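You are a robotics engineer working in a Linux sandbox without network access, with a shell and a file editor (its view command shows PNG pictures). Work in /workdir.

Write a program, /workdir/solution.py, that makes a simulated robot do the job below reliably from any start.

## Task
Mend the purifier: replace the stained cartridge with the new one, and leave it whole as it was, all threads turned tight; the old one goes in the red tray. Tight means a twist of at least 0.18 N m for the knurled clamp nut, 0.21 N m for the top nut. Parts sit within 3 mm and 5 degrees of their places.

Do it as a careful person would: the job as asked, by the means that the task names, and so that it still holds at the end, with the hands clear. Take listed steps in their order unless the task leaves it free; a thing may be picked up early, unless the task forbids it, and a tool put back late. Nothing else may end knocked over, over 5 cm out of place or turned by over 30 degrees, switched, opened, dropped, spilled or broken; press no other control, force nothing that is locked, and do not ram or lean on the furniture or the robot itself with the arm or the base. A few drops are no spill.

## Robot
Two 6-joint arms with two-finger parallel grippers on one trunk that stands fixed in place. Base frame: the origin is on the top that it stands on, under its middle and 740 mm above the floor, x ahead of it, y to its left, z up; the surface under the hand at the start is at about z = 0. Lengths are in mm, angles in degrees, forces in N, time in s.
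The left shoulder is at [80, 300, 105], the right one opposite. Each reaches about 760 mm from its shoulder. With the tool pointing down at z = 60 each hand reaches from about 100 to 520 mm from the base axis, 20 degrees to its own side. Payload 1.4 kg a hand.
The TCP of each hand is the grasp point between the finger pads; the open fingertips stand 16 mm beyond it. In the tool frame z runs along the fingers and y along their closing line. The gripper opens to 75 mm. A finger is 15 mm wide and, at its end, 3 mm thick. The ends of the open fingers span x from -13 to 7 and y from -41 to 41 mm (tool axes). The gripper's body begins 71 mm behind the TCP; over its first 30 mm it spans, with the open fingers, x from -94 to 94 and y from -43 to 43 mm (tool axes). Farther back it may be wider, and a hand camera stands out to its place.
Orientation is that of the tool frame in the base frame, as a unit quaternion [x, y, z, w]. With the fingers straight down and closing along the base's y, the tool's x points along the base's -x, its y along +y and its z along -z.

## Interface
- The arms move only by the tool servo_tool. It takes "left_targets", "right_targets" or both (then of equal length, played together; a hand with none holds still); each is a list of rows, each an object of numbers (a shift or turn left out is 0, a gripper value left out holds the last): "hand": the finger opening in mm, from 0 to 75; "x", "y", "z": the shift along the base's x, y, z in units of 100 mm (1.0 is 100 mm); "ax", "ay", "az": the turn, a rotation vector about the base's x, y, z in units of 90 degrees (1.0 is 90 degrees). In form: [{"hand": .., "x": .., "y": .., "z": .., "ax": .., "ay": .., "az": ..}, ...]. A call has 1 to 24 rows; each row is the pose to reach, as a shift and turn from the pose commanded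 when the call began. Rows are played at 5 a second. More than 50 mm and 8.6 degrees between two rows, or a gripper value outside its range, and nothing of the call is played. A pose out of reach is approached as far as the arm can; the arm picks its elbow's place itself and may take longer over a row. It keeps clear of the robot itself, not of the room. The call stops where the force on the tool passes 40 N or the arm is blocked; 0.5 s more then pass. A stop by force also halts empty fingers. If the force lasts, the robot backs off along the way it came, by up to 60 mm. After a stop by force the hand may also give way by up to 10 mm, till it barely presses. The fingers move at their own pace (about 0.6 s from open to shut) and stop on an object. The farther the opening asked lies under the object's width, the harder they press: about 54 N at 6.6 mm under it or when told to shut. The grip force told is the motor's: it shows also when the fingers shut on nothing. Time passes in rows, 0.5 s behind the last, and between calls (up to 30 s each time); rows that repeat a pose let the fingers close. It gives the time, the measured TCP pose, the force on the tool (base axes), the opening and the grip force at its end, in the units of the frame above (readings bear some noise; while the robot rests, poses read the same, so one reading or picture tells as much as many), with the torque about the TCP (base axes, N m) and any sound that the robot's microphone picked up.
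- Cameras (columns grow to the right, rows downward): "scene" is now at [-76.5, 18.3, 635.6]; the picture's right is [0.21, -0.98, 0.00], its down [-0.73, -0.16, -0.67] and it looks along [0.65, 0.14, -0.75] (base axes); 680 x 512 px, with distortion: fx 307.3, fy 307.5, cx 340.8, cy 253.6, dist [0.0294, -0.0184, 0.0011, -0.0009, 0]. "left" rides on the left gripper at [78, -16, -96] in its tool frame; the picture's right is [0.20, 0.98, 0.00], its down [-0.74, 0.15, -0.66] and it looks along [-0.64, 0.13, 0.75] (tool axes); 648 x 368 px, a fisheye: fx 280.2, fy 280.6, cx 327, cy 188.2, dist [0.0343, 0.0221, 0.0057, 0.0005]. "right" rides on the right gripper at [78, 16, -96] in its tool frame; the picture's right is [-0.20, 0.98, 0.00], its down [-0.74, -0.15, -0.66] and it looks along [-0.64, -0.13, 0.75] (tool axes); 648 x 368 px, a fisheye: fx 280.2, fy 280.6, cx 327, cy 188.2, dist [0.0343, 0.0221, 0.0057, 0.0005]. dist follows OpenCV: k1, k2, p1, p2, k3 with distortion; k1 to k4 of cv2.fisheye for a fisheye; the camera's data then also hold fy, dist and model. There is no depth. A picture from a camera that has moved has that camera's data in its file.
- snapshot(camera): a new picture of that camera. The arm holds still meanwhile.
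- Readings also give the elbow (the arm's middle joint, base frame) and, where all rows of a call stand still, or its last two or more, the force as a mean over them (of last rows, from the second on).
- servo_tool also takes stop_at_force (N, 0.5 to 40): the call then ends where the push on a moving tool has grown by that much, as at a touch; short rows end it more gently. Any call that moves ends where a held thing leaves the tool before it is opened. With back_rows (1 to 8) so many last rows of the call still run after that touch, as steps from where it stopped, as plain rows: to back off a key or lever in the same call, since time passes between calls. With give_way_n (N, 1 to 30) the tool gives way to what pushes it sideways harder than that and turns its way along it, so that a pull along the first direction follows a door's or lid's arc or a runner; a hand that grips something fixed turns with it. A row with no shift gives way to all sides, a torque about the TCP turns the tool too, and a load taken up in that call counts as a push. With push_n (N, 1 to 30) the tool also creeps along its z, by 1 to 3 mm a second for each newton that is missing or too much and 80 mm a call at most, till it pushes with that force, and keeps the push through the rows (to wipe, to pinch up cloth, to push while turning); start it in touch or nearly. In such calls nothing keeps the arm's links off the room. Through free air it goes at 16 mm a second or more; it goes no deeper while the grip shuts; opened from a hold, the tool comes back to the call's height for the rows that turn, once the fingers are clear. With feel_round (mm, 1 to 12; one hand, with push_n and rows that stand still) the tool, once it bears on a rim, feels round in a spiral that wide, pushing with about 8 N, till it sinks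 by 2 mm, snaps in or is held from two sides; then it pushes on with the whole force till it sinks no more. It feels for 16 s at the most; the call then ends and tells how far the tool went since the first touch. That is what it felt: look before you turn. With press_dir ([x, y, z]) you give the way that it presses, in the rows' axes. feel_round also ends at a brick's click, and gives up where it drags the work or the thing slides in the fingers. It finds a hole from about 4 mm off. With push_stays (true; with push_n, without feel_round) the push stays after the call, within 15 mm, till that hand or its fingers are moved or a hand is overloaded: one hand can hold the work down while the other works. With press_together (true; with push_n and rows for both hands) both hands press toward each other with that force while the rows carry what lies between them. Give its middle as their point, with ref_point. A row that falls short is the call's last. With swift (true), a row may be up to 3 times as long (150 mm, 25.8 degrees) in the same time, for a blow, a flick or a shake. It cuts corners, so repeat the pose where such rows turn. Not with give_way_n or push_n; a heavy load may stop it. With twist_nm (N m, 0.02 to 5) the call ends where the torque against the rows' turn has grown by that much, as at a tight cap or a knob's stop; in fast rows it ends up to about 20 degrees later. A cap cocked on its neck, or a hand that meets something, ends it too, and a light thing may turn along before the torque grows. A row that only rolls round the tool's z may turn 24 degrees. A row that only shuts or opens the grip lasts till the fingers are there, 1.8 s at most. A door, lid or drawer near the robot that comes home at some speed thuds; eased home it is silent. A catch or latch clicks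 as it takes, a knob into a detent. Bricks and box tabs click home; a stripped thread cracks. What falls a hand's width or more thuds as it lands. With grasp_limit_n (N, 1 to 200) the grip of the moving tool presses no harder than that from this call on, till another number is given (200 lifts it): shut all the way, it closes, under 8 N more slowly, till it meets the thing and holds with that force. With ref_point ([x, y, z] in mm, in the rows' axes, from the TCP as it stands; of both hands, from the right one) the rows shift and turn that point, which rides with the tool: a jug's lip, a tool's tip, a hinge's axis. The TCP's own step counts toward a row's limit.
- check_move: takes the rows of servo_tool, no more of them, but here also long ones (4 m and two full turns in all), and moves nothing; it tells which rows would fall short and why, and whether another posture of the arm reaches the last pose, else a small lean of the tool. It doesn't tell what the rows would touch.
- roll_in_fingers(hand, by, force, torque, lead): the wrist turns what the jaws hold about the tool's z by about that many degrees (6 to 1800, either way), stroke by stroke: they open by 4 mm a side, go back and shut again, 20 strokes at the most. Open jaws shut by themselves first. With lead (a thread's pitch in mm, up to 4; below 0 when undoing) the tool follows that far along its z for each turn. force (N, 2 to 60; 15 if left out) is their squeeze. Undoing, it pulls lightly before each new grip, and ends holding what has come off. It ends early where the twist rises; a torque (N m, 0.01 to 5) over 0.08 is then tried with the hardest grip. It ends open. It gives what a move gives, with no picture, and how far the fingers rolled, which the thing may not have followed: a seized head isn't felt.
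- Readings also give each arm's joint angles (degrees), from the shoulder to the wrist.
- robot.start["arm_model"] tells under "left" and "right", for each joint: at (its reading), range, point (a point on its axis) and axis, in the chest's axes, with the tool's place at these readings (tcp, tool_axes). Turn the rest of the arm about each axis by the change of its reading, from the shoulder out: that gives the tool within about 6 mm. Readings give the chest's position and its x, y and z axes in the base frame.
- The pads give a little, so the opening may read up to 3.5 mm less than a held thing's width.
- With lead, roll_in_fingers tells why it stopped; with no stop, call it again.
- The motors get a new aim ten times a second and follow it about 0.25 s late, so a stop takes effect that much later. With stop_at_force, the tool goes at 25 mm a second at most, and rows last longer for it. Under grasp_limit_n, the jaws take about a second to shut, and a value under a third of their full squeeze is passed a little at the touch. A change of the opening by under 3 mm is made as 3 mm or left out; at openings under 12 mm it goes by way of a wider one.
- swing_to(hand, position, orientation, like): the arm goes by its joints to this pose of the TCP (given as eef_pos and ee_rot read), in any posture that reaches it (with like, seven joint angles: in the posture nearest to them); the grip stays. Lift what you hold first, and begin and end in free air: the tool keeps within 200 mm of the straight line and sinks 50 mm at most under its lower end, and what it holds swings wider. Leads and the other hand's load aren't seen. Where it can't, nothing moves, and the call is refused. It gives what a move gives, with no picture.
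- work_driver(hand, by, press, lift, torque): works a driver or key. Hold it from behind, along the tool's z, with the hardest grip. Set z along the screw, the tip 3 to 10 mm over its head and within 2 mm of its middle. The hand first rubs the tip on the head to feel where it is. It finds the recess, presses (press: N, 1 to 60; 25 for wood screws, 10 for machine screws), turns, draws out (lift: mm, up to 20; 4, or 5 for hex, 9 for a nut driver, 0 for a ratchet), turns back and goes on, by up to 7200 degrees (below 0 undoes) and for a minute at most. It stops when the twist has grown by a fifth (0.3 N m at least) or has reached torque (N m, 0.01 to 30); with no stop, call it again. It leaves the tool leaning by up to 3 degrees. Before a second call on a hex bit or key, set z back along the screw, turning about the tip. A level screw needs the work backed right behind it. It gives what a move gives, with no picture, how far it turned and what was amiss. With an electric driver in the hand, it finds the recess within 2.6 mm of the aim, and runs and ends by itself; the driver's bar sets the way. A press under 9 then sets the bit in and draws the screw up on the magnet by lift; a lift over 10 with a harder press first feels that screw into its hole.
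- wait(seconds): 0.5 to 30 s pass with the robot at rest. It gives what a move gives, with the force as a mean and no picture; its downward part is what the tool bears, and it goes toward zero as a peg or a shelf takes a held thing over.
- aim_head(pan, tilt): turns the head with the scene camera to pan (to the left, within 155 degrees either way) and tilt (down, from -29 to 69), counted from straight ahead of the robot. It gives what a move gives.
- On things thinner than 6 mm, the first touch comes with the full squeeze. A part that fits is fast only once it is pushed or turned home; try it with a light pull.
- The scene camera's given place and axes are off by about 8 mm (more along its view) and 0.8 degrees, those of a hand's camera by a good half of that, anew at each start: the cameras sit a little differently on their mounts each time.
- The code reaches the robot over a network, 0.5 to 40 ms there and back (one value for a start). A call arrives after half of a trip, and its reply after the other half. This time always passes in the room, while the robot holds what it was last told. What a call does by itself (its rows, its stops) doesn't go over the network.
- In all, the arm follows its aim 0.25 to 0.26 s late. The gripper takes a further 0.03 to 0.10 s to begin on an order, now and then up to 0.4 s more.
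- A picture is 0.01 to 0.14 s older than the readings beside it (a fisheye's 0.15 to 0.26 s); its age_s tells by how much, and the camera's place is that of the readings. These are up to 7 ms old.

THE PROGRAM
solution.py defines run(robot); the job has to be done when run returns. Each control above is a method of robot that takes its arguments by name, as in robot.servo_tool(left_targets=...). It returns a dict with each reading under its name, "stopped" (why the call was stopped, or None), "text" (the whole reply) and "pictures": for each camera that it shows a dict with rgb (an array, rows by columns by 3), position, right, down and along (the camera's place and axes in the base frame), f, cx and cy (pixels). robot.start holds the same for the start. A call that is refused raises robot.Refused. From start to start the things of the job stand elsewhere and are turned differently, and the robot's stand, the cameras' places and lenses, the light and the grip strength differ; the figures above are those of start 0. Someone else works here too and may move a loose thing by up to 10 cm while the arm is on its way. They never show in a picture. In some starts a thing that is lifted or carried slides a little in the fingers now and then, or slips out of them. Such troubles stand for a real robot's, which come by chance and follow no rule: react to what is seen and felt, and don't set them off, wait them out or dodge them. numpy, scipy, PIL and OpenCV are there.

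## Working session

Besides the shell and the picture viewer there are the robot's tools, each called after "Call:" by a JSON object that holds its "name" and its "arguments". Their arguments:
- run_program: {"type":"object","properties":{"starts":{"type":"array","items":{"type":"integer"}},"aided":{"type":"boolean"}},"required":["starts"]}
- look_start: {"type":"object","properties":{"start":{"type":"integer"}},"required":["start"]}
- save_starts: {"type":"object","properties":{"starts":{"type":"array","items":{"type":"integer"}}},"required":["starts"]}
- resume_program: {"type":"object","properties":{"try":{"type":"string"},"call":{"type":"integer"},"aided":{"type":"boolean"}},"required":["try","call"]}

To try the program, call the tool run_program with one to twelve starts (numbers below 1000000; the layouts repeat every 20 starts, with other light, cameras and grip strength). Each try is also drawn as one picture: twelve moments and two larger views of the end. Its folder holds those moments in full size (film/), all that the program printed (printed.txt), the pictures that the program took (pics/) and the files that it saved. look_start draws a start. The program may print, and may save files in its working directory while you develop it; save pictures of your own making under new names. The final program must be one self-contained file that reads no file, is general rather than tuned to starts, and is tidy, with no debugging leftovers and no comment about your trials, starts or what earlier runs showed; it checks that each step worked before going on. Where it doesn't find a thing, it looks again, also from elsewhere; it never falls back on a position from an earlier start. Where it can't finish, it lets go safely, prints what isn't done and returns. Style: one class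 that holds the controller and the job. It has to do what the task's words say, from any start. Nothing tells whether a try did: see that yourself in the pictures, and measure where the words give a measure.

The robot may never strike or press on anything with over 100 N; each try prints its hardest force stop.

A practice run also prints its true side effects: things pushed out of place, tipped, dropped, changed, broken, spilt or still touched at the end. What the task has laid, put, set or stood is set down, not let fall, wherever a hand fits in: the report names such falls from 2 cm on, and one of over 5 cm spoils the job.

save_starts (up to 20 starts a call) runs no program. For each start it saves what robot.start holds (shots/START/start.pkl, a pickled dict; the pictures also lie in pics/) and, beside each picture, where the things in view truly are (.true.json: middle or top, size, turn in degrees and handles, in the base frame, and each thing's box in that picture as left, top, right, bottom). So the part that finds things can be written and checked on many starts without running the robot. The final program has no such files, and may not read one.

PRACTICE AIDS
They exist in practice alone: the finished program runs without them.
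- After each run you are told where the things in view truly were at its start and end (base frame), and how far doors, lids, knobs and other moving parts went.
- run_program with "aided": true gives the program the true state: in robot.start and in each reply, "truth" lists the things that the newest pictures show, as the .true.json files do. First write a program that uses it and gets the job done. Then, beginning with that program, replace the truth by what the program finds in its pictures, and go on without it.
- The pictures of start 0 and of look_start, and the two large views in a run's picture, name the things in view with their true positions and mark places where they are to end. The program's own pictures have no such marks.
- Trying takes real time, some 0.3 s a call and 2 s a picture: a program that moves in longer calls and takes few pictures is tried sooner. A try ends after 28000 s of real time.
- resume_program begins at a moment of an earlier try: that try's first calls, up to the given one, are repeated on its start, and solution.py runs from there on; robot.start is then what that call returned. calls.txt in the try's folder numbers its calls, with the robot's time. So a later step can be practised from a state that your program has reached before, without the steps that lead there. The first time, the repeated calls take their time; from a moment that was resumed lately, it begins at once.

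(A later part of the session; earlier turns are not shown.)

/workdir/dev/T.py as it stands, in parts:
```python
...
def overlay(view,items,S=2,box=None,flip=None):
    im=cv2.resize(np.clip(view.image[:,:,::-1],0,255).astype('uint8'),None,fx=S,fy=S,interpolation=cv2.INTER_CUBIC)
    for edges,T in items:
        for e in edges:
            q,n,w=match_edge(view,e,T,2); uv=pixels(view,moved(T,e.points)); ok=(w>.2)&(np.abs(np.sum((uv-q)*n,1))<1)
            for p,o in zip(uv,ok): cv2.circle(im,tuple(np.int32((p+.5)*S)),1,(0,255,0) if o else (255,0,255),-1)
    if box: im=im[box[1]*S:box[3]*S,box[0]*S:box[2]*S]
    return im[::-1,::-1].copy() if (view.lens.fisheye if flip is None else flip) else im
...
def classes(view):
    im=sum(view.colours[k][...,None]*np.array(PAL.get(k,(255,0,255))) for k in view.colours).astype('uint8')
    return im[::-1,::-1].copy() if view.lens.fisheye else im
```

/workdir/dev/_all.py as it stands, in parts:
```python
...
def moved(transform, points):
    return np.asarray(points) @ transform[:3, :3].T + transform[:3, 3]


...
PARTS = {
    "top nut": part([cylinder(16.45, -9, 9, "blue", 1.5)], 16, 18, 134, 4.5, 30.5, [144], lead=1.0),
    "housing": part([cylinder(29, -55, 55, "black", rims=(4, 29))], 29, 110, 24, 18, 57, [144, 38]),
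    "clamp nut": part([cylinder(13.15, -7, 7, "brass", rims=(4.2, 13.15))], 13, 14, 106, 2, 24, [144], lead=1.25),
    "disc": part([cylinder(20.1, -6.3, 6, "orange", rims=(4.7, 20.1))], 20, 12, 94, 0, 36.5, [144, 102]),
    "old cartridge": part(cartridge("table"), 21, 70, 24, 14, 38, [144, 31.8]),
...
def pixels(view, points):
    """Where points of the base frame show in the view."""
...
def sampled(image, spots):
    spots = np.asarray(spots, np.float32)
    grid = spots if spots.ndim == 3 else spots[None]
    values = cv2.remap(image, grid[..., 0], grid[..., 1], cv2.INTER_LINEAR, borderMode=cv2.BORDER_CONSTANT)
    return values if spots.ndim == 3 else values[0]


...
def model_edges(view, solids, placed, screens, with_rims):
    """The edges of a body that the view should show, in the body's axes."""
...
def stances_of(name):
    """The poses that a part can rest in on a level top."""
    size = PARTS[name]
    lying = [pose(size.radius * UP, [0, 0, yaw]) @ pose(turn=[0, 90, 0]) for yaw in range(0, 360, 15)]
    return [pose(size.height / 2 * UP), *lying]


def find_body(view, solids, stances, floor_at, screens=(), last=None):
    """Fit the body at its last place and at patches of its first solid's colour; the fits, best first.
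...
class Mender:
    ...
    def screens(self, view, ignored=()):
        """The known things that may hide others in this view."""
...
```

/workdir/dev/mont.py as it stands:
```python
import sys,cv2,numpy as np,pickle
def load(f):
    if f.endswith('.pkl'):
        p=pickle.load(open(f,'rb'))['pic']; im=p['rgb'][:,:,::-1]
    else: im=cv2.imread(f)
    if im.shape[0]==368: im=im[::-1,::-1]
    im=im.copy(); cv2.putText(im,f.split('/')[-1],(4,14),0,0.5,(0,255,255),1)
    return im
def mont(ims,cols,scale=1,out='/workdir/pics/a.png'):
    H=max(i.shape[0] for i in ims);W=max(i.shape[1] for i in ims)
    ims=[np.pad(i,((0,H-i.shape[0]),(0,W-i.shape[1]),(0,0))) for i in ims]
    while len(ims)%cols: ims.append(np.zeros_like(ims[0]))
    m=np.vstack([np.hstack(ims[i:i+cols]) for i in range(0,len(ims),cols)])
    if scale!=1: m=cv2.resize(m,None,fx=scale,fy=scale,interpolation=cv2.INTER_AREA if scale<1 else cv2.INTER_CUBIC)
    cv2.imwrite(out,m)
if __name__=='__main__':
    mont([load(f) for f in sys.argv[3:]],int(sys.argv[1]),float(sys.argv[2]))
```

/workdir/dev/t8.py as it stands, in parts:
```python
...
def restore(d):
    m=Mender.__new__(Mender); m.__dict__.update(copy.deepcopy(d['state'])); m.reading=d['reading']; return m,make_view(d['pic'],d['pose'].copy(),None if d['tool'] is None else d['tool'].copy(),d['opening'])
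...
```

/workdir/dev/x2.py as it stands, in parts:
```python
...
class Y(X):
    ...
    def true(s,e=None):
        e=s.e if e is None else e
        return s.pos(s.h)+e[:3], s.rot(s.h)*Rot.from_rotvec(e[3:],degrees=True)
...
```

```bash
cd /workdir/runs; awk -F'[[ ]' '$2>=222 && $2<=234' 016_start1/log.txt | head -14| cut -c1-200; echo ...;  awk -F'[[ ]' '$2>=244 && $2<=285' 016_start13/log.txt | cut -c1-200; cd ../dev; python mont.py 2 1.2 ../runs/016_start1/v228.pkl ../runs/016_start1/v23[0-4].pkl $(ls ../runs/016_start13/v2[45]*.pkl | tail -2) 2>&1 | tail -1; ls ../runs/016_start1/v2[23]*; ls ../runs/016_start13/v2[45]*
```

```text
[222 t376]   press -0.2 [-0.5 -0.1 23.8] hd 67.4 F [0.5, -0.8, 3.9] T [-0.15, 0.13, 0.01] w 40.3
[225 t379]   sight right True [-0.   0.1  0.3] [-0.2 -0.1 -0.1] s0.53 n117 drift [ 0. -0.] 0.2
[225 t379]   on rod new cartridge True -0.44 s0.89 n139
[225 t379] checkpoint stack ['new cartridge'] held None fitted 1 wall 762
[226 t384]   travel right [ 357.4 -419.4   47.8] hd -7 pitch 20 miss [ 0.3 -0.7 -0.1] w 61.4
[227 t384]   spot disc True [ 359.9 -419.2    4. ] [0. 0. 1.] ['0.82/0.86', '0.82/0.87', '0.36/0.17']
[231 t388]   spot disc False   ['0.41/0.65', '0.19/0.11', '0.15/0.08']
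[233 t391]   travel right [ 268.4 -336.7  196.3] hd -10 pitch 16 miss [ 2.4 -0.2  0.3] w 74.9
[234 t391]   spot disc True [ 354.  -400.2   22. ] [-0.3  1.   0. ] ['0.45/0.42', '0.45/0.42', '0.19/0.22']
[234 t391] SETBACK RuntimeError('no hand can get at the disc') ['step:1493', 'put_on:1430', 'bring_over_rod:1418', 'pick_up:1253', 'stand_up:1244']
[234 t391] checkpoint stack ['new cartridge'] held None fitted 1 wall 785
[234 t391] SETBACK RuntimeError('no hand can get at the disc') ['step:1493', 'put_on:1430', 'bring_over_rod:1418', 'pick_up:1253', 'stand_up:1244']
[234 t391] checkpoint stack ['new cartridge'] held None fitted 1 wall 787
[234 t391] SETBACK RuntimeError('no hand can get at the disc') ['step:1493', 'put_on:1430', 'bring_over_rod:1418', 'pick_up:1253', 'stand_up:1244']
...
[245 t390]   sight right True [-0.2 -0.   0.6] [ 0.1 -0.  -0. ] s0.57 n133 drift [0.1 0. ] 0.0
[245 t390]   on rod new cartridge True -0.46 s0.91 n151
[245 t390] checkpoint stack ['new cartridge'] held None fitted 1 wall 787
[247 t395]   travel right [ 401.1 -164.6   49.3] hd 82 pitch 20 miss [-1.1 -0.3 -1.8] w 61.3
[248 t395]   spot disc True [ 402.  -161.4    5.7] [0. 0. 1.] ['0.48/0.96', '0.47/0.96', '0.23/0.24']
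[252 t398]   spot disc False   ['0.36/0.64', '0.14/0.17', '0.12/0.12']
[254 t403]   travel right [ 268.3 -336.8  196.3] hd -10 pitch 16 miss [2.2 0.5 0.9] w 75.0
[255 t403]   spot disc True [ 401.5 -156.8    5.7] [0. 0. 1.] ['0.71/0.88', '0.59/0.53', '0.59/0.53']
[256 t407]   travel right [ 401.  -160.6   49.8] hd 82 pitch 20 miss [-0.6 -0.9  1.2] w 62.1
[257 t407]   spot disc True [ 401.4 -160.2    5.5] [0. 0. 1.] ['0.52/0.97', '0.25/0.24', '0.24/0.24']
[263 t412]   spot disc False   ['0.36/0.65', '0.13/0.17', '0.11/0.11']
[265 t417]   travel right [ 268.3 -336.8  196.3] hd -10 pitch 16 miss [ 2.  -0.2  0.1] w 75.0
[266 t417]   spot disc True [ 401.7 -156.8    5.5] [0. 0. 1.] ['0.71/0.86', '0.60/0.53', '0.59/0.51']
[267 t421]   travel right [ 401.2 -160.6   49.5] hd 82 pitch 20 miss [-0.7 -2.7  0.1] w 62.1
[268 t421]   spot disc True [ 400.5 -159.9    4. ] [0. 0. 1.] ['0.51/0.95', '0.24/0.23', '0.23/0.21']
[271 t423]   spot disc False   ['0.37/0.65', '0.13/0.17', '0.11/0.12']
[273 t428]   travel right [ 268.3 -336.8  196.3] hd -10 pitch 16 miss [1.5 0.5 1.9] w 75.0
[274 t428]   spot disc True [ 402.7 -157.2    4. ] [0. 0. 1.] ['0.72/0.90', '0.60/0.53', '0.59/0.51']
[276 t433]   travel right [ 402.2 -160.9   48.1] hd 83 pitch 20 miss [1.  0.6 0.3] w 62.1
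[277 t433]   spot disc True [ 402.  -161.3    5.6] [0. 0. 1.] ['0.45/0.99', '0.22/0.25', '0.22/0.25']
[282 t437]   spot disc False   ['0.36/0.64', '0.13/0.16', '0.11/0.14']
[284 t442]   travel right [ 268.3 -336.8  196.3] hd -9 pitch 16 miss [ 0.6 -0.   1. ] w 75.0
[285 t442]   spot disc True [ 401.6 -156.8    5.6] [0. 0. 1.] ['0.71/0.86', '0.62/0.55', '0.59/0.55']
FileNotFoundError: [Errno 2] No such file or directory: '../runs/016_start1/v228.pkl'
../runs/016_start1/v225.pkl
../runs/016_start1/v227.pkl
../runs/016_start1/v231.pkl
../runs/016_start1/v234.pkl
../runs/016_start13/v245.pkl
../runs/016_start13/v248.pkl
../runs/016_start13/v252.pkl
../runs/016_start13/v255.pkl
../runs/016_start13/v257.pkl
```

```bash
cd /workdir/dev; cat > t7.py <<'E'
from t8 import *
ims=[]
for f in ['016_start1/v231','016_start1/v234','016_start13/v252']:
    d=pickle.load(open(f'/workdir/runs/{f}.pkl','rb')); m,v=restore(d)
    fits=find_body(v,PARTS['disc'].solids,stances_of('disc'),m.floor_at,m.screens(v,['disc']),m.loose['disc'])
    items=[(model_edges(v,PARTS['disc'].solids,fits[0].pose,[],True),fits[0].pose)]
    ims+=[overlay(v,items,S=1),classes(v)]
    c=pixels(v,moved(m.loose['disc'],[[10,0,6],[-10,0,6],[0,10,6],[0,-10,6]])); print(sampled(v.image,c))
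mont(ims,2,1.2)
E
python t7.py
```

```text
[[191.52 113.27  68.8 ]
 [209.24 121.56  63.12]
 [209.66 119.82  64.84]
 [195.24 114.09  64.49]]
[[173.78  96.5   38.85]
 [137.81  80.73  38.78]
 [158.53  90.3   38.26]
 [119.26  71.77  40.91]]
[[183.94 110.01  68.91]
 [188.84 126.57  99.24]
 [193.83 123.09  86.97]
 [198.29 118.65  72.94]]
```

View /workdir/pics/a.png

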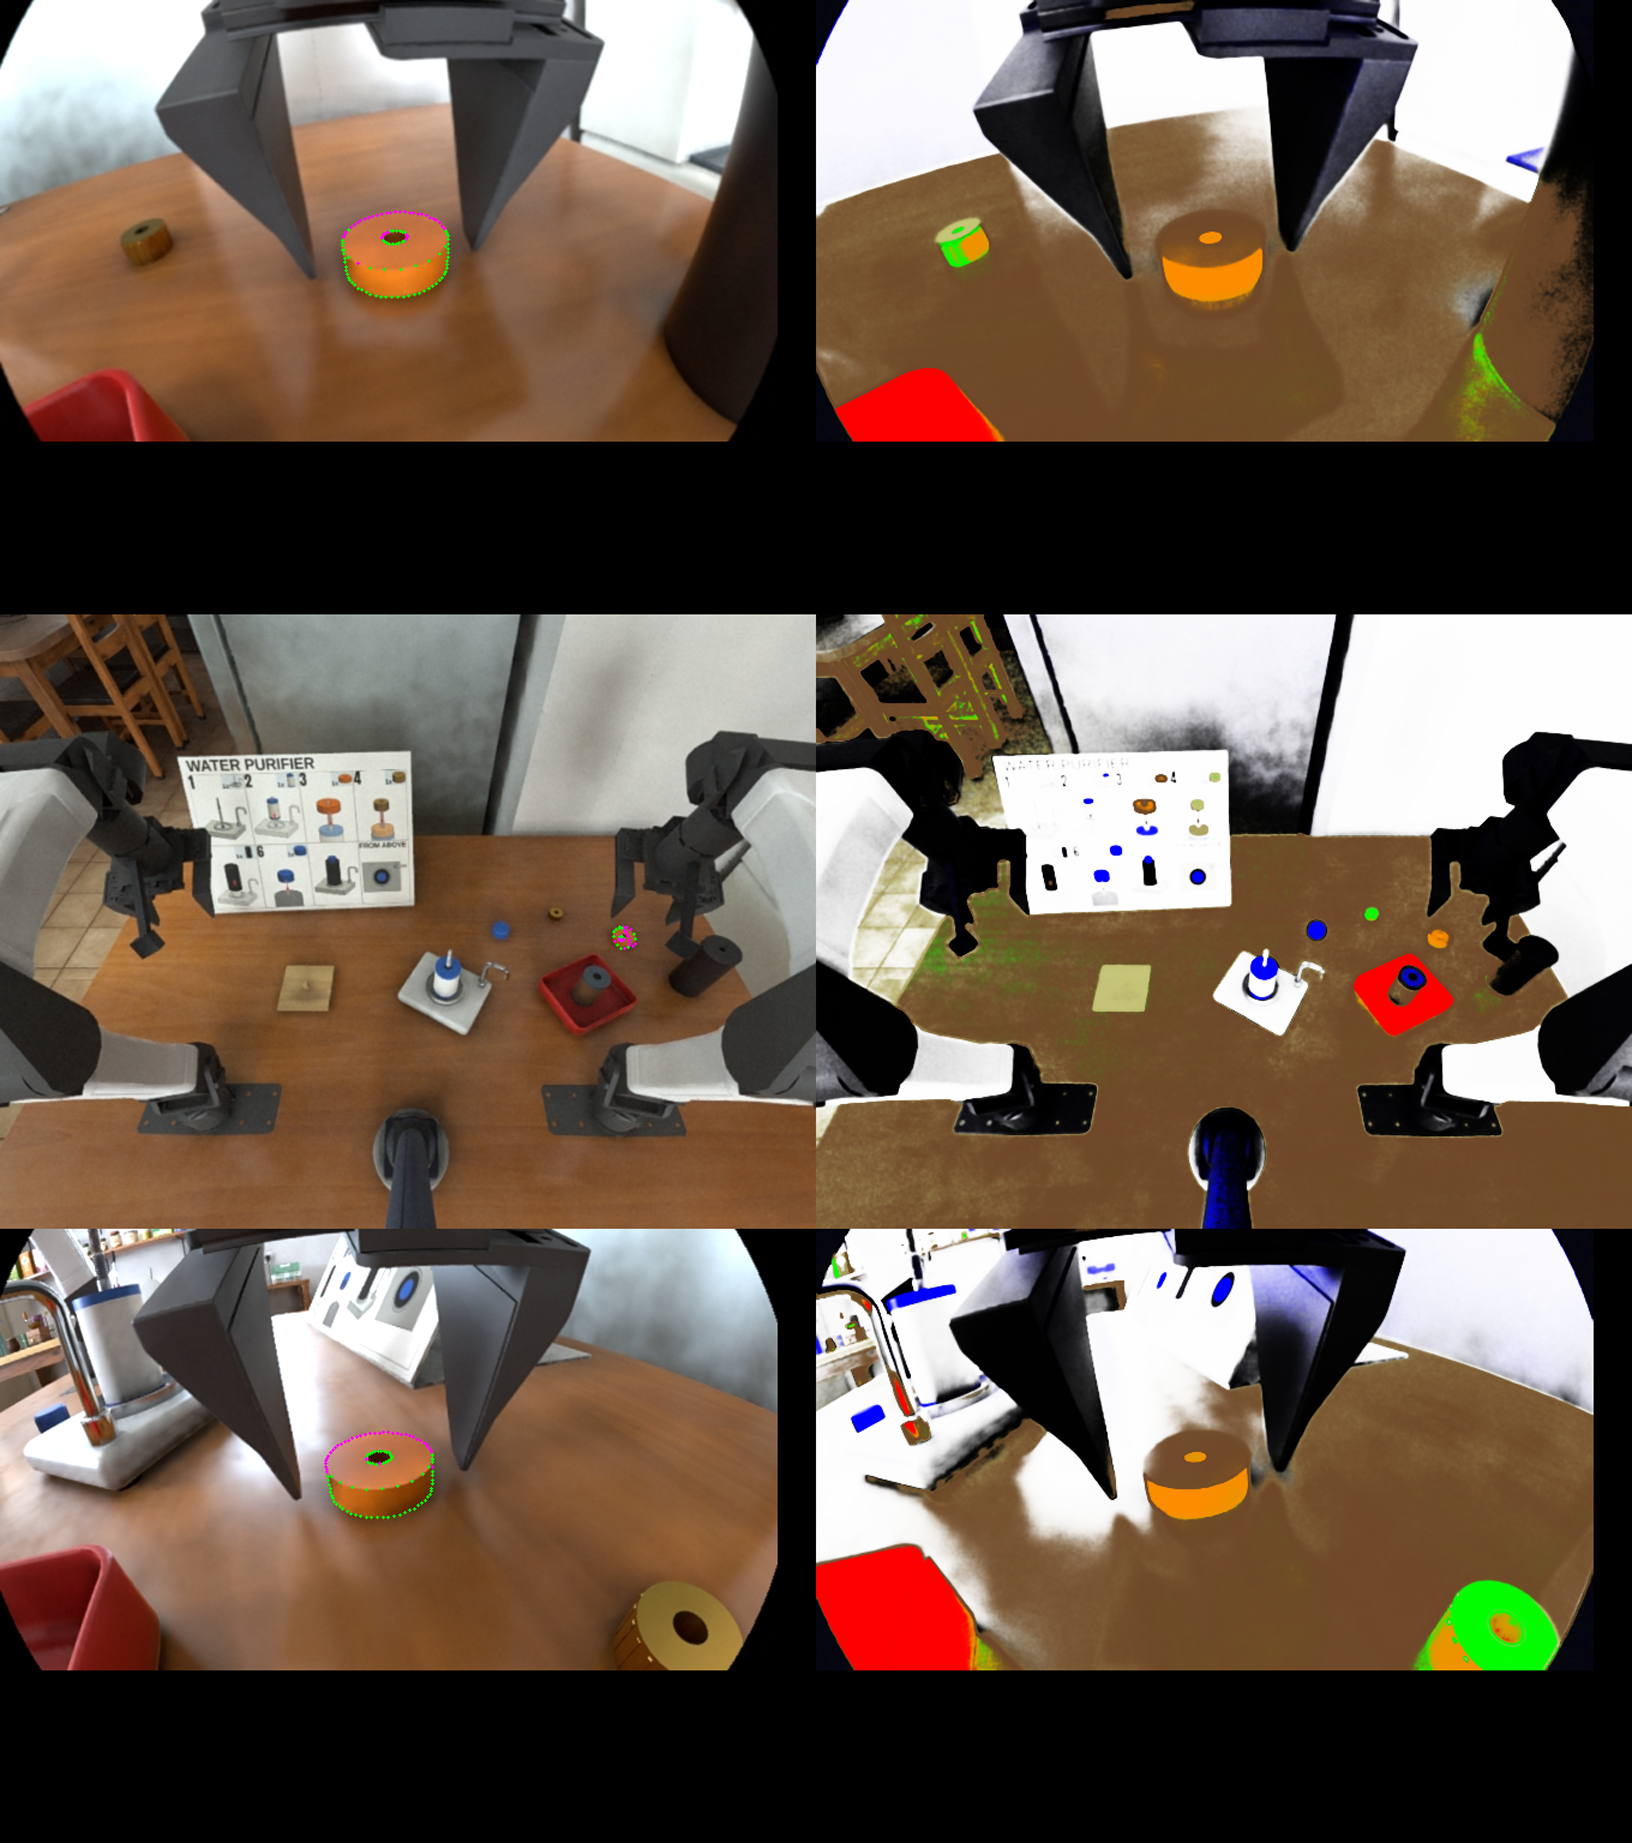

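```bash
cd /workdir/runs; for s in 0 1 6 9 11 13 16; do grep -B6 -m1 "GATE new cartridge 144" 016_start$s/log.txt | grep -E "sight" | cut -c1-120; done; echo; for s in 0 1 9 13; do grep -E "  turn [0-9]" 016_start$s/log.txt | awk 'NR%4==1' | cut -c1-150; echo; done | head -40; echo; grep -E "  turn -|on rod|GATE (cl|ho|to)" 016_start11/log.txt | awk 'NR%3==1 || /stopped|rod|GATE/' | cut -c1-110,170-290 | tail -28
```

```text
[182 t316]   sight left True [-0.1 -0.1  0.6] [-0.1 -0.  -0. ] s0.87 n147 drift [0.1 0.1] 0.1
[186 t319]   sight left True [-0.  -0.1  0.2] [-0.1  0.   0. ] s0.87 n150 drift [0.  0.2] -0.0
[209 t360]   sight right True [-1.   0.9  0.3] [ 0.   0.1 -0. ] s0.87 n111 drift [ 0.8 -0.7] 0.1
[212 t362]   sight right True [0.  0.1 0.1] [-0.1 -0.1  0. ] s0.90 n123 drift [-0.  0.] 0.0
[190 t326]   sight left True [ 0.3 -0.6  0.1] [-0.1 -0.   0. ] s0.90 n135 drift [-0.2  0.4] -0.1
[193 t328]   sight left True [0.1 0.  0.2] [0.1 0.1 0. ] s0.85 n138 drift [ 0.  -0.1] -0.0
[223 t372]   sight left True [-1.  -0.4  0.6] [ 0.1 -0.1 -0.1] s0.87 n137 drift [0.7 0.3] 0.1
[226 t374]   sight left True [0.2 0.3 0.2] [ 0.1 -0.   0. ] s0.89 n147 drift [-0.1 -0.2] -0.0
[198 t339]   sight left True [-0.4 -0.5  0.2] [-0.1 -0.   0. ] s0.84 n142 drift [0.5 0.4] -0.1
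[201 t341]   sight left True [-0.2 -0.1 -0.1] [ 0. -0. -0.] s0.85 n146 drift [0.2 0. ] 0.0
[229 t371]   sight right True [-0.3  0.4  0.8] [ 0.  -0.1  0. ] s0.90 n124 drift [ 0.2 -0.3] -0.0
[232 t373]   sight right True [-0.2  0.1  0.3] [-0. -0.  0.] s0.91 n130 drift [ 0.1 -0. ] -0.0
[224 t378]   sight left True [ 0.1 -0.5  0.6] [-0.  -0.1  0.1] s0.86 n134 drift [-0.   0.3] -0.1
[226 t379]   sight left True [-0.1  0.   0. ] [ 0.1 -0.  -0. ] s0.85 n141 drift [ 0.1 -0.1] 0.0

[31 t32]   turn 79 h133.7 (1,) None [  0.3   0.  133.9] hd 41.5 F [0.5, -1.6, -0.2] T [0.34, 0.22, 0.01] w 30.8
[39 t54]   turn 716 h135.4 (1,) None [  1.1   0.5 136.1] hd 41.1 F [1.8, -0.8, 0.2] T [0.3, 0.33, -0.05] w 30.8
[47 t77]   turn 1354 h137.2 (1,) None [  1.4   1.  137.5] hd 41.5 F [0.0, -0.3, 0.8] T [0.13, 0.05, -0.01] w 30.5
[55 t99]   turn 1994 h139.0 (8,) None [  1.   -0.4 139.7] hd 42.5 F [1.8, 0.0, -2.0] T [-0.42, -0.15, -0.08] w 31.0
[97 t164]   turn 240 h107.7 (1,) None [  1.3  -0.1 109.9] hd 41.8 F [-1.7, 0.0, -0.1] T [0.15, 0.11, -0.06] w 24.8
[105 t187]   turn 879 h109.9 (1,) None [  1.5  -0.  111.9] hd 42.1 F [-0.1, 1.2, -2.4] T [-0.16, 0.02, -0.03] w 24.8
[113 t209]   turn 1519 h112.1 (8,) None [  1.2   0.  114.1] hd 42.4 F [-0.7, 2.6, -5.4] T [-0.31, -0.28, -0.02] w 24.8
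[121 t232]   turn 2160 h114.3 (8,) None [  0.5  -0.2 116.4] hd 42.3 F [0.1, 1.5, -7.4] T [-0.17, 0.0, -0.03] w 24.8

[50 t62]   turn 80 h134.4 (1,) None [ -0.8  -0.1 134.2] hd -227.6 F [-2.0, -1.6, -2.8] T [0.05, -0.02, -0.06] w 30.7
[58 t85]   turn 718 h136.2 (1,) None [ -1.    0.6 136.5] hd -227.9 F [0.1, 1.0, 0.6] T [-0.23, 0.36, -0.03] w 30.7
[66 t107]   turn 1355 h138.0 (1,) None [ -1.2   0.2 138.4] hd -228.4 F [0.4, 0.6, -3.3] T [-0.31, 0.38, -0.01] w 31.0
[74 t130]   turn 1995 h139.7 (8,) None [  0.1  -0.5 140.9] hd -226.8 F [-1.0, -1.1, -7.2] T [0.3, -0.34, -0.01] w 30.7
[119 t199]   turn 239 h106.9 (1,) None [ -1.2   1.4 106. ] hd -227.7 F [-0.9, 0.2, -0.4] T [-0.15, 0.06, -0.02] w 23.4
[127 t222]   turn 878 h109.1 (1,) None [ -0.8   1.  108.3] hd -227.6 F [-3.2, -2.3, -2.0] T [-0.01, -0.02, -0.06] w 23.4
[135 t244]   turn 1517 h111.3 (1,) None [ -1.9   2.3 110.1] hd -227.2 F [-2.3, -0.3, -2.6] T [0.06, -0.05, -0.04] w 23.0
[143 t267]   turn 2159 h113.6 (8,) None [  1.3  -1.5 112.8] hd -226.8 F [-0.9, 0.7, -3.2] T [0.19, -0.59, -0.04] w 23.4

[35 t38]   turn 79 h135.1 (1,) None [ -0.5  -0.1 135.2] hd -211.1 F [1.0, 0.5, -4.0] T [-0.19, 0.35, -0.02] w 30.8
[43 t57]   turn 525 h136.3 (1,) None [ -2.   -0.2 136.4] hd -211.5 F [0.3, 1.6, -3.4] T [-0.46, 0.35, -0.11] w 30.8
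[51 t77]   turn 970 h137.5 (1,) None [ -2.5   0.1 137.3] hd -211.1 F [0.7, 2.7, 0.1] T [-0.67, 0.37, -0.07] w 30.9
[59 t96]   turn 1418 h138.8 (8,) None [ -1.5   0.6 138.1] hd -210.0 F [-2.3, -0.4, -6.9] T [0.03, -0.14, -0.02] w 30.7
[67 t116]   turn 1868 h140.0 (8,) None [ -1.6   0.3 140.1] hd -209.7 F [-1.4, 2.8, -5.3] T [-0.04, -0.28, -0.02] w 30.8
[123 t196]   turn 80 h106.1 (1,) None [ -0.7   0.2 105.8] hd -210.8 F [0.1, 0.0, 0.7] T [-0.16, 0.3, 0.01] w 23.3
[131 t216]   turn 526 h107.7 (1,) None [ -1.7   1.1 106.2] hd -211.0 F [-3.6, -1.8, -3.9] T [0.1, -0.03, -0.06] w 23.4
[139 t235]   turn 972 h109.2 (1,) None [ -1.4   0.9 108.1] hd -210.7 F [-0.7, 0.0, -2.7] T [0.05, 0.02, -0.03] w 23.4
[147 t254]   turn 1419 h110.8 (1,) None [ -2.1   1.3 110.6] hd -210.9 F [-0.8, 1.0, -2.5] T [-0.54, 0.05, -0.02] w 23.4
[155 t274]   turn 1868 h112.4 (8,) None [ -1.8   0.7 112.1] hd -210.1 F [-2.6, -1.5, -7.7] T [0.26, -0.19, -0.01] w 23.3

[59 t72]   turn 73 h134.3 (1,) None [  0.3  -0.2 134.3] hd -236.9 F [-2.4, -0.9, -1.8] T [0.33, -0.34, -0.05] w 30.7
[67 t93]   turn 648 h135.9 (1,) None [ -0.8   1.  138.3] hd -237.5 F [-2.0, -0.2, -1.4] T [-0.05, 0.04, -0.05] w 30.7
[75 t114]   turn 1224 h137.5 (1,) None [ -0.4   0.5 140.2] hd -237.6 F [-1.9, -1.2, -4.8] T [0.09, -0.05, -0.06] w 30.4
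[83 t134]   turn 1800 h139.1 (8,) None [ -0.6   0.7 141.9] hd -237.0 F [-1.4, -0.3, -3.3] T [0.09, -0.16, -0.03] w 30.6
[132 t206]   turn 79 h105.7 (1,) None [  0.2  -0.3 105.9] hd -230.2 F [-1.3, -1.7, -0.4] T [0.14, -0.03, -0.06] w 24.6
[140 t229]   turn 718 h107.9 (1,) None [ -0.1   0.1 106.5] hd -230.1 F [-1.7, -1.6, -3.3] T [0.11, -0.09, -0.05] w 24.8
[148 t252]   turn 1357 h110.1 (1,) None [  0.3   0.1 108.4] hd -230.0 F [-1.4, 0.4, 0.5] T [-0.11, -0.05, -0.05] w 24.6
[156 t274]   turn 1997 h112.3 (8,) None [  0.7  -1.2 111.4] hd -229.2 F [-1.8, -1.5, -5.1] T [0.24, -0.41, 0.01] w 24.6


[214 t358]   on rod new cartridge True -0.38 s0.90 n174
[1014 t1275]   on rod disc True 0.12 s0.91 n89
[1037 t1300]   GATE clamp nut 144 calls 5 [ -0.6   0.1 139.7]
[1040 t1304]   turn -79 h113.8 (-3, 22) None [ -0.1  -0.1 113.4] hd -150.2 F [-1.9, 0.8, 0.3] T [0.14, 0.07, 0
[1046 t1320]   turn -510 h112.3 (-3, 22) None [ -1.2  -0.9 111.8] hd -150.5 F [0.0, -0.1, 1.1] T [0.32, 0.31, 
[1052 t1336]   turn -939 h110.8 (-3, 22) None [ -1.4  -1.2 111.1] hd -150.1 F [-0.8, -2.6, 1.9] T [0.68, 0.15,
[1058 t1351]   turn -1370 h109.3 (-3, 22) None [ -1.5  -0.8 108.5] hd -150.6 F [0.8, 0.2, 0.4] T [0.08, 0.16, 
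[1065 t1372]   turn -1799 h107.8 (-3, 5) None [ -1.3  -1.3 107.2] hd -149.9 F [-0.3, -1.7, 0.4] T [0.54, 0.26,
[1073 t1402]   turn -2201 h106.4 (-3, 5) stopped in row 24 (left hand): the torque grew by the amount asked; t4] hd -121.8 F [0.6, -0.8, 0.3] T [0.15, 0.09, -0.04] w 23.2
[1076 t1404]   on rod clamp nut True -0.08 s0.25 n20
[1096 t1433]   GATE housing 144 calls 5 [ -0.2  -0.3 139.5]
[1101 t1440]   GATE housing 38 calls 5 [-1.3  0.4 32.2]
[1107 t1446]   on rod housing True -0.3 s0.55 n116
[1144 t1490]   GATE top nut 144 calls 27 [ -1.9  -1.1 141. ]
[1146 t1492]   turn -71 h140.5 (-3, 22) None [  0.4   0.6 139.8] hd -142.2 F [-0.5, 0.1, 4.4] T [0.37, 0.22, 0
[1152 t1508]   turn -478 h139.3 (-3, 22) None [ -2.   -1.3 135.9] hd -142.6 F [-0.8, 0.9, -0.4] T [-0.23, 0.01
[1158 t1523]   turn -885 h138.2 (-3, 22) None [ -1.9  -1.3 135.4] hd -142.7 F [-1.2, -0.5, 1.8] T [0.46, 0.2, 
[1164 t1539]   turn -1292 h137.1 (-3, 22) None [ -1.7  -1.2 134. ] hd -142.7 F [0.6, -0.8, 2.1] T [0.36, 0.31,
[1170 t1555]   turn -1699 h136.0 (-3, 22) None [ -1.4  -1.1 133.5] hd -142.6 F [-1.1, -2.1, 1.5] T [0.53, 0.32
[1179 t1587]   turn -2106 h134.8 (-3, 5) None [ -2.1  -1.  132.8] hd -142.6 F [-1.2, 0.8, 0.6] T [-0.07, 0.08,
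[1181 t1595]   turn -2174 h134.6 (-3, 5) stopped in row 15 (left hand): the torque grew by the amount asked; t2] hd -75.3 F [-0.6, -0.5, 0.6] T [0.08, -0.06, -0.03] w 30.5
[1184 t1597]   on rod top nut True 0.35 s1.00 n62
```

```bash
cd /workdir; python - <<'E'
import json,glob
seen={}
for f in sorted(glob.glob('shots/*/**/*.true.json',recursive=True)):
    d=json.load(open(f)); d=d if isinstance(d,list) else d.get('things',d)
    for t in d:
        n=t.get('name'); seen.setdefault(n,[]).append({k:v for k,v in t.items() if k not in('name','box')})
for n,v in seen.items(): print(n,len(v),v[0], set(tuple(x['size']) for x in v if 'size' in x) if len(set(tuple(x['size']) for x in v if 'size' in x))<5 else '')
E
cat dev/fake.py dev/t6.py
```

```text
purifier foot 60 {'centre': [288.0, 121.0, 72.0], 'size': [160.0, 110.0, 144.0], 'yaw': -60.0, 'tilt': 0, 'foot_top_z': [0.0, 144.0]} {(160.0, 110.0, 144.0)}
new cartridge 60 {'centre': [345.0, 313.0, 43.0], 'size': [42.0, 42.0, 70.0], 'yaw': 16.0, 'tilt': 0, 'foot_top_z': [8.0, 78.0]} {(42.0, 42.0, 70.0)}
purifier housing 60 {'centre': [282.0, 131.0, 79.0], 'size': [58.0, 58.0, 110.0], 'yaw': -60.0, 'tilt': 0, 'foot_top_z': [24.0, 134.0]} {(58.0, 58.0, 110.0)}
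top nut 60 {'centre': [282.0, 131.0, 143.0], 'size': [32.0, 32.0, 18.0], 'yaw': -60.0, 'tilt': 0, 'foot_top_z': [134.0, 152.0]} {(32.0, 32.0, 18.0)}
scrap 60 {'top': [306.0, -109.0, 4.0], 'size': [124.0, 104.0], 'yaw': -112.0} {(124.0, 104.0)}
spare board 60 {'centre': [310.0, 340.0, 10.0], 'size': [90.0, 90.0, 20.0], 'yaw': -90.0, 'tilt': 0, 'foot_top_z': [0.0, 20.0]} {(90.0, 90.0, 20.0)}
purifier leaflet 60 {'centre': [584.0, 268.0, 133.0], 'size': [420.0, 193.0, 265.0], 'yaw': -92.0, 'tilt': 0, 'foot_top_z': [0.0, 265.0]} {(420.0, 193.0, 265.0)}
red tray 60 {'centre': [306.0, -109.0, 15.0], 'size': [130.0, 110.0, 30.0], 'yaw': -112.0, 'tilt': 0, 'foot_top_z': [0.0, 30.0]} {(130.0, 110.0, 30.0)}
"a kinematic stand-in for the robot, with true poses in place of vision, to test the planning"
from T import *
class FakeRobot:
    class Refused(Exception): pass
    def __init__(s,n):
        s.start={k:v for k,v in pickle.load(open(f'/workdir/shots/{n}/start.pkl','rb')).items()}
        s.arms={h:make_arm(s.start,h) for h in HANDS}; s.r=dict(s.start); s.T={h:readpose(s.start,h) for h in HANDS}; s.trace=[]; s.t=0
    def servo_tool(s,swift=False,**k):
        for h in HANDS:
            if h+'_targets' not in k: continue
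            rows=k[h+'_targets']; assert len(rows)<=24; o=s.T[h]; a=s.arms[h]; s.t+=.5
            for row in rows:
                T=nudged(o,np.array([row.get(c,0)*f for c,f in zip(("x","y","z","ax","ay","az"),(100,100,100,90,90,90))]),o[:3,3]); m=3 if swift else 1
                assert norm(T[:3,3]-s.T[h][:3,3])<50*m and norm(turn_of(T@inv(s.T[h])))<8.6*m,'row too long'
                q=solve_joints(a,T,a.joints,margin=-.5); assert q is not None,'limit'
                a.joints=q; s.T[h]=T; s.t+=.2
                if 'hand' in row: s.r[h+'_gripper_width']=row['hand'] or s.width; s.t+=.5
                s.trace.append((h,T))
            s.r[h+'_eef_pos']=T[:3,3].tolist(); s.r[h+'_ee_rot']=Rotation.from_matrix(T[:3,:3]).as_quat().tolist(); s.r[h+'_joint angles']=np.insert(q,2,0).tolist()
        return dict(s.r,stopped=None)
    def aim_head(s,**k): return dict(s.r,stopped=None)
def truths(n):
    T={}
    for f in glob.glob(f'/workdir/shots/{n}/pics/*.true.json'):
        for t in json.load(open(f))['things']: T[t['name']]=t
    return T
class Fake(Mender):
    def __init__(s,n):
        Mender.__init__(s,FakeRobot(n)); T=truths(n); s.notes=[]; s.worst=(99,'')
        s.P=pose(np.array(T['top nut']['centre'])*[1,1,0],[0,0,T['top nut']['yaw']])
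        s.tr=pose(np.array(T['red tray']['centre'])*[1,1,0],[0,0,T['red tray']['yaw']])
        c=T['new cartridge']; s.c=pose(c['centre']) if c['centre'][2]>30 else pose(c['centre'],[0,0,c['yaw']+90])@pose(turn=[0,90,0])
        t=T['purifier leaflet']; s.L=pose(np.array(t['centre'])*[1,1,0],[0,0,t['yaw']+90])@pose([-96,0,0],[0,36,0]); s.b=np.array(T['spare board']['centre'])
    def survey(s):
        for hand in HANDS:
            s.slide(hand, pose([-70, 0, 25]) @ s.tool(hand), 35); s.travel(hand, s.lookout(hand))
        s.purifier,s.tray,s.leaflet=s.P,s.tr,s.L; s.loose['new cartridge']=s.c
        g=np.stack([*np.mgrid[120:521:20,-420:501:20],np.zeros((21,47))],-1).reshape(-1,3)
        gap=clearances([pose(p+5*UP) for p in g],np.zeros((1,4)),[o for o in s.obstacles('left') if o[0][2,3]<100]+[(pose(s.b*[1,1,0]),[box([-45,-45,0],[45,45,8],None)]),(s.P@pose(turn=[0,0,bearing(s.P[:3,3]+[76,0,0])-bearing(s.P[:3,0])]),[box([0,-30,0],[120,30,50],None)])])
        s.spots=g[gap>50]
        for hand in HANDS: s.face_purifier(hand); s.rest(hand)
    def look(s,c): return Record(tool=s.tool(c) if c!='scene' else None)
    def sight_purifier(s,*a): return True
    def measure_grip(s,*a): return True
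    def spot_part(s,*a): return True
    def spot_tray(s,*a): return True
    def screens(s,*a): return []
    def brief(s,*a,**k): pass
    def say(s,*a,**k): pass
    def checkpoint(s,*a): pass
    def press_down(s,hand,target,deepest): s.slide(hand,target); return 0
    def shut(s,hand,name,grip):
        s.robot.width=PARTS[name].width; Mender.shut(s,hand,name,grip); T=s.tool(hand)
        s.notes.append(f"{name[:3]}:{hand[0]}{np.degrees(np.arcsin(-T[2,0])):.0f}/{wrapped(heading_of(T)-bearing(T[:3,3]-s.arms[hand].base)):.0f}")
    def unscrew(s,name,heading):
        hand,middle=s.held.hand,s.on_rod(name).middle; a,b=s.swing(hand,name,s.held.grip,middle,heading); s.notes.append(f'sw{b-a:.0f}')
        s.stroke(middle,heading,b,8,False); s.stroke(middle+8*UP,a,b,8,True)
    def let_go(s,rise):
        T=s.tool(s.held.hand); s.notes.append(f"@{T[0,3]:.0f},{T[1,3]:.0f}"); Mender.let_go(s,rise)
    def travel(s,hand,goal,opening=None):
        k=len(s.robot.trace); a=s.tool(hand); Mender.travel(s,hand,goal,opening); tools=[a]+[T for h,T in s.robot.trace[k:]]
        tools=[t for a,b in zip(tools,tools[1:]) for t in steps_between(a,b,10,5)]
        g=s.room(hand,tools,s.opening(hand),load=s.held if s.held and s.held.hand==hand else None)
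        if g.min()<s.worst[0]: s.worst=(round(g.min(),1),len(s.notes),round(g[0]),round(g[-1]))
import T as _T
_T.bare_table=lambda *a:(np.ones(3,bool),np.ones(3,bool))
from fake import *
import traceback
for n in [int(a) for a in sys.argv[1:]] or range(20):
    m=Fake(n); t=time.time()
    try:
        m.survey()
        if tilt_of(m.c)>45: m.take('new cartridge',m.plan_standing('new cartridge')); m.park(m.P[:3,3])
        for name in m.stack[:0:-1]: m.pull_off(name); m.park(m.P[:3,3])
        ok=m.pull_off('old cartridge',m.in_tray('old cartridge')); m.notes.append(str(ok)); m.held=None
        p=m.plan_carry('new cartridge',m.on_table('new cartridge',m.loose['new cartridge'][:3,3]),m.on_rod('new cartridge')); m.notes.append(str(p is not None))
    except Exception as e: m.notes.append('FAIL '+repr(e)+traceback.format_exc().splitlines()[-5][-60:])
    print(n,' '.join(m.notes),m.worst,f'{time.time()-t:.0f}s',flush=True)
```

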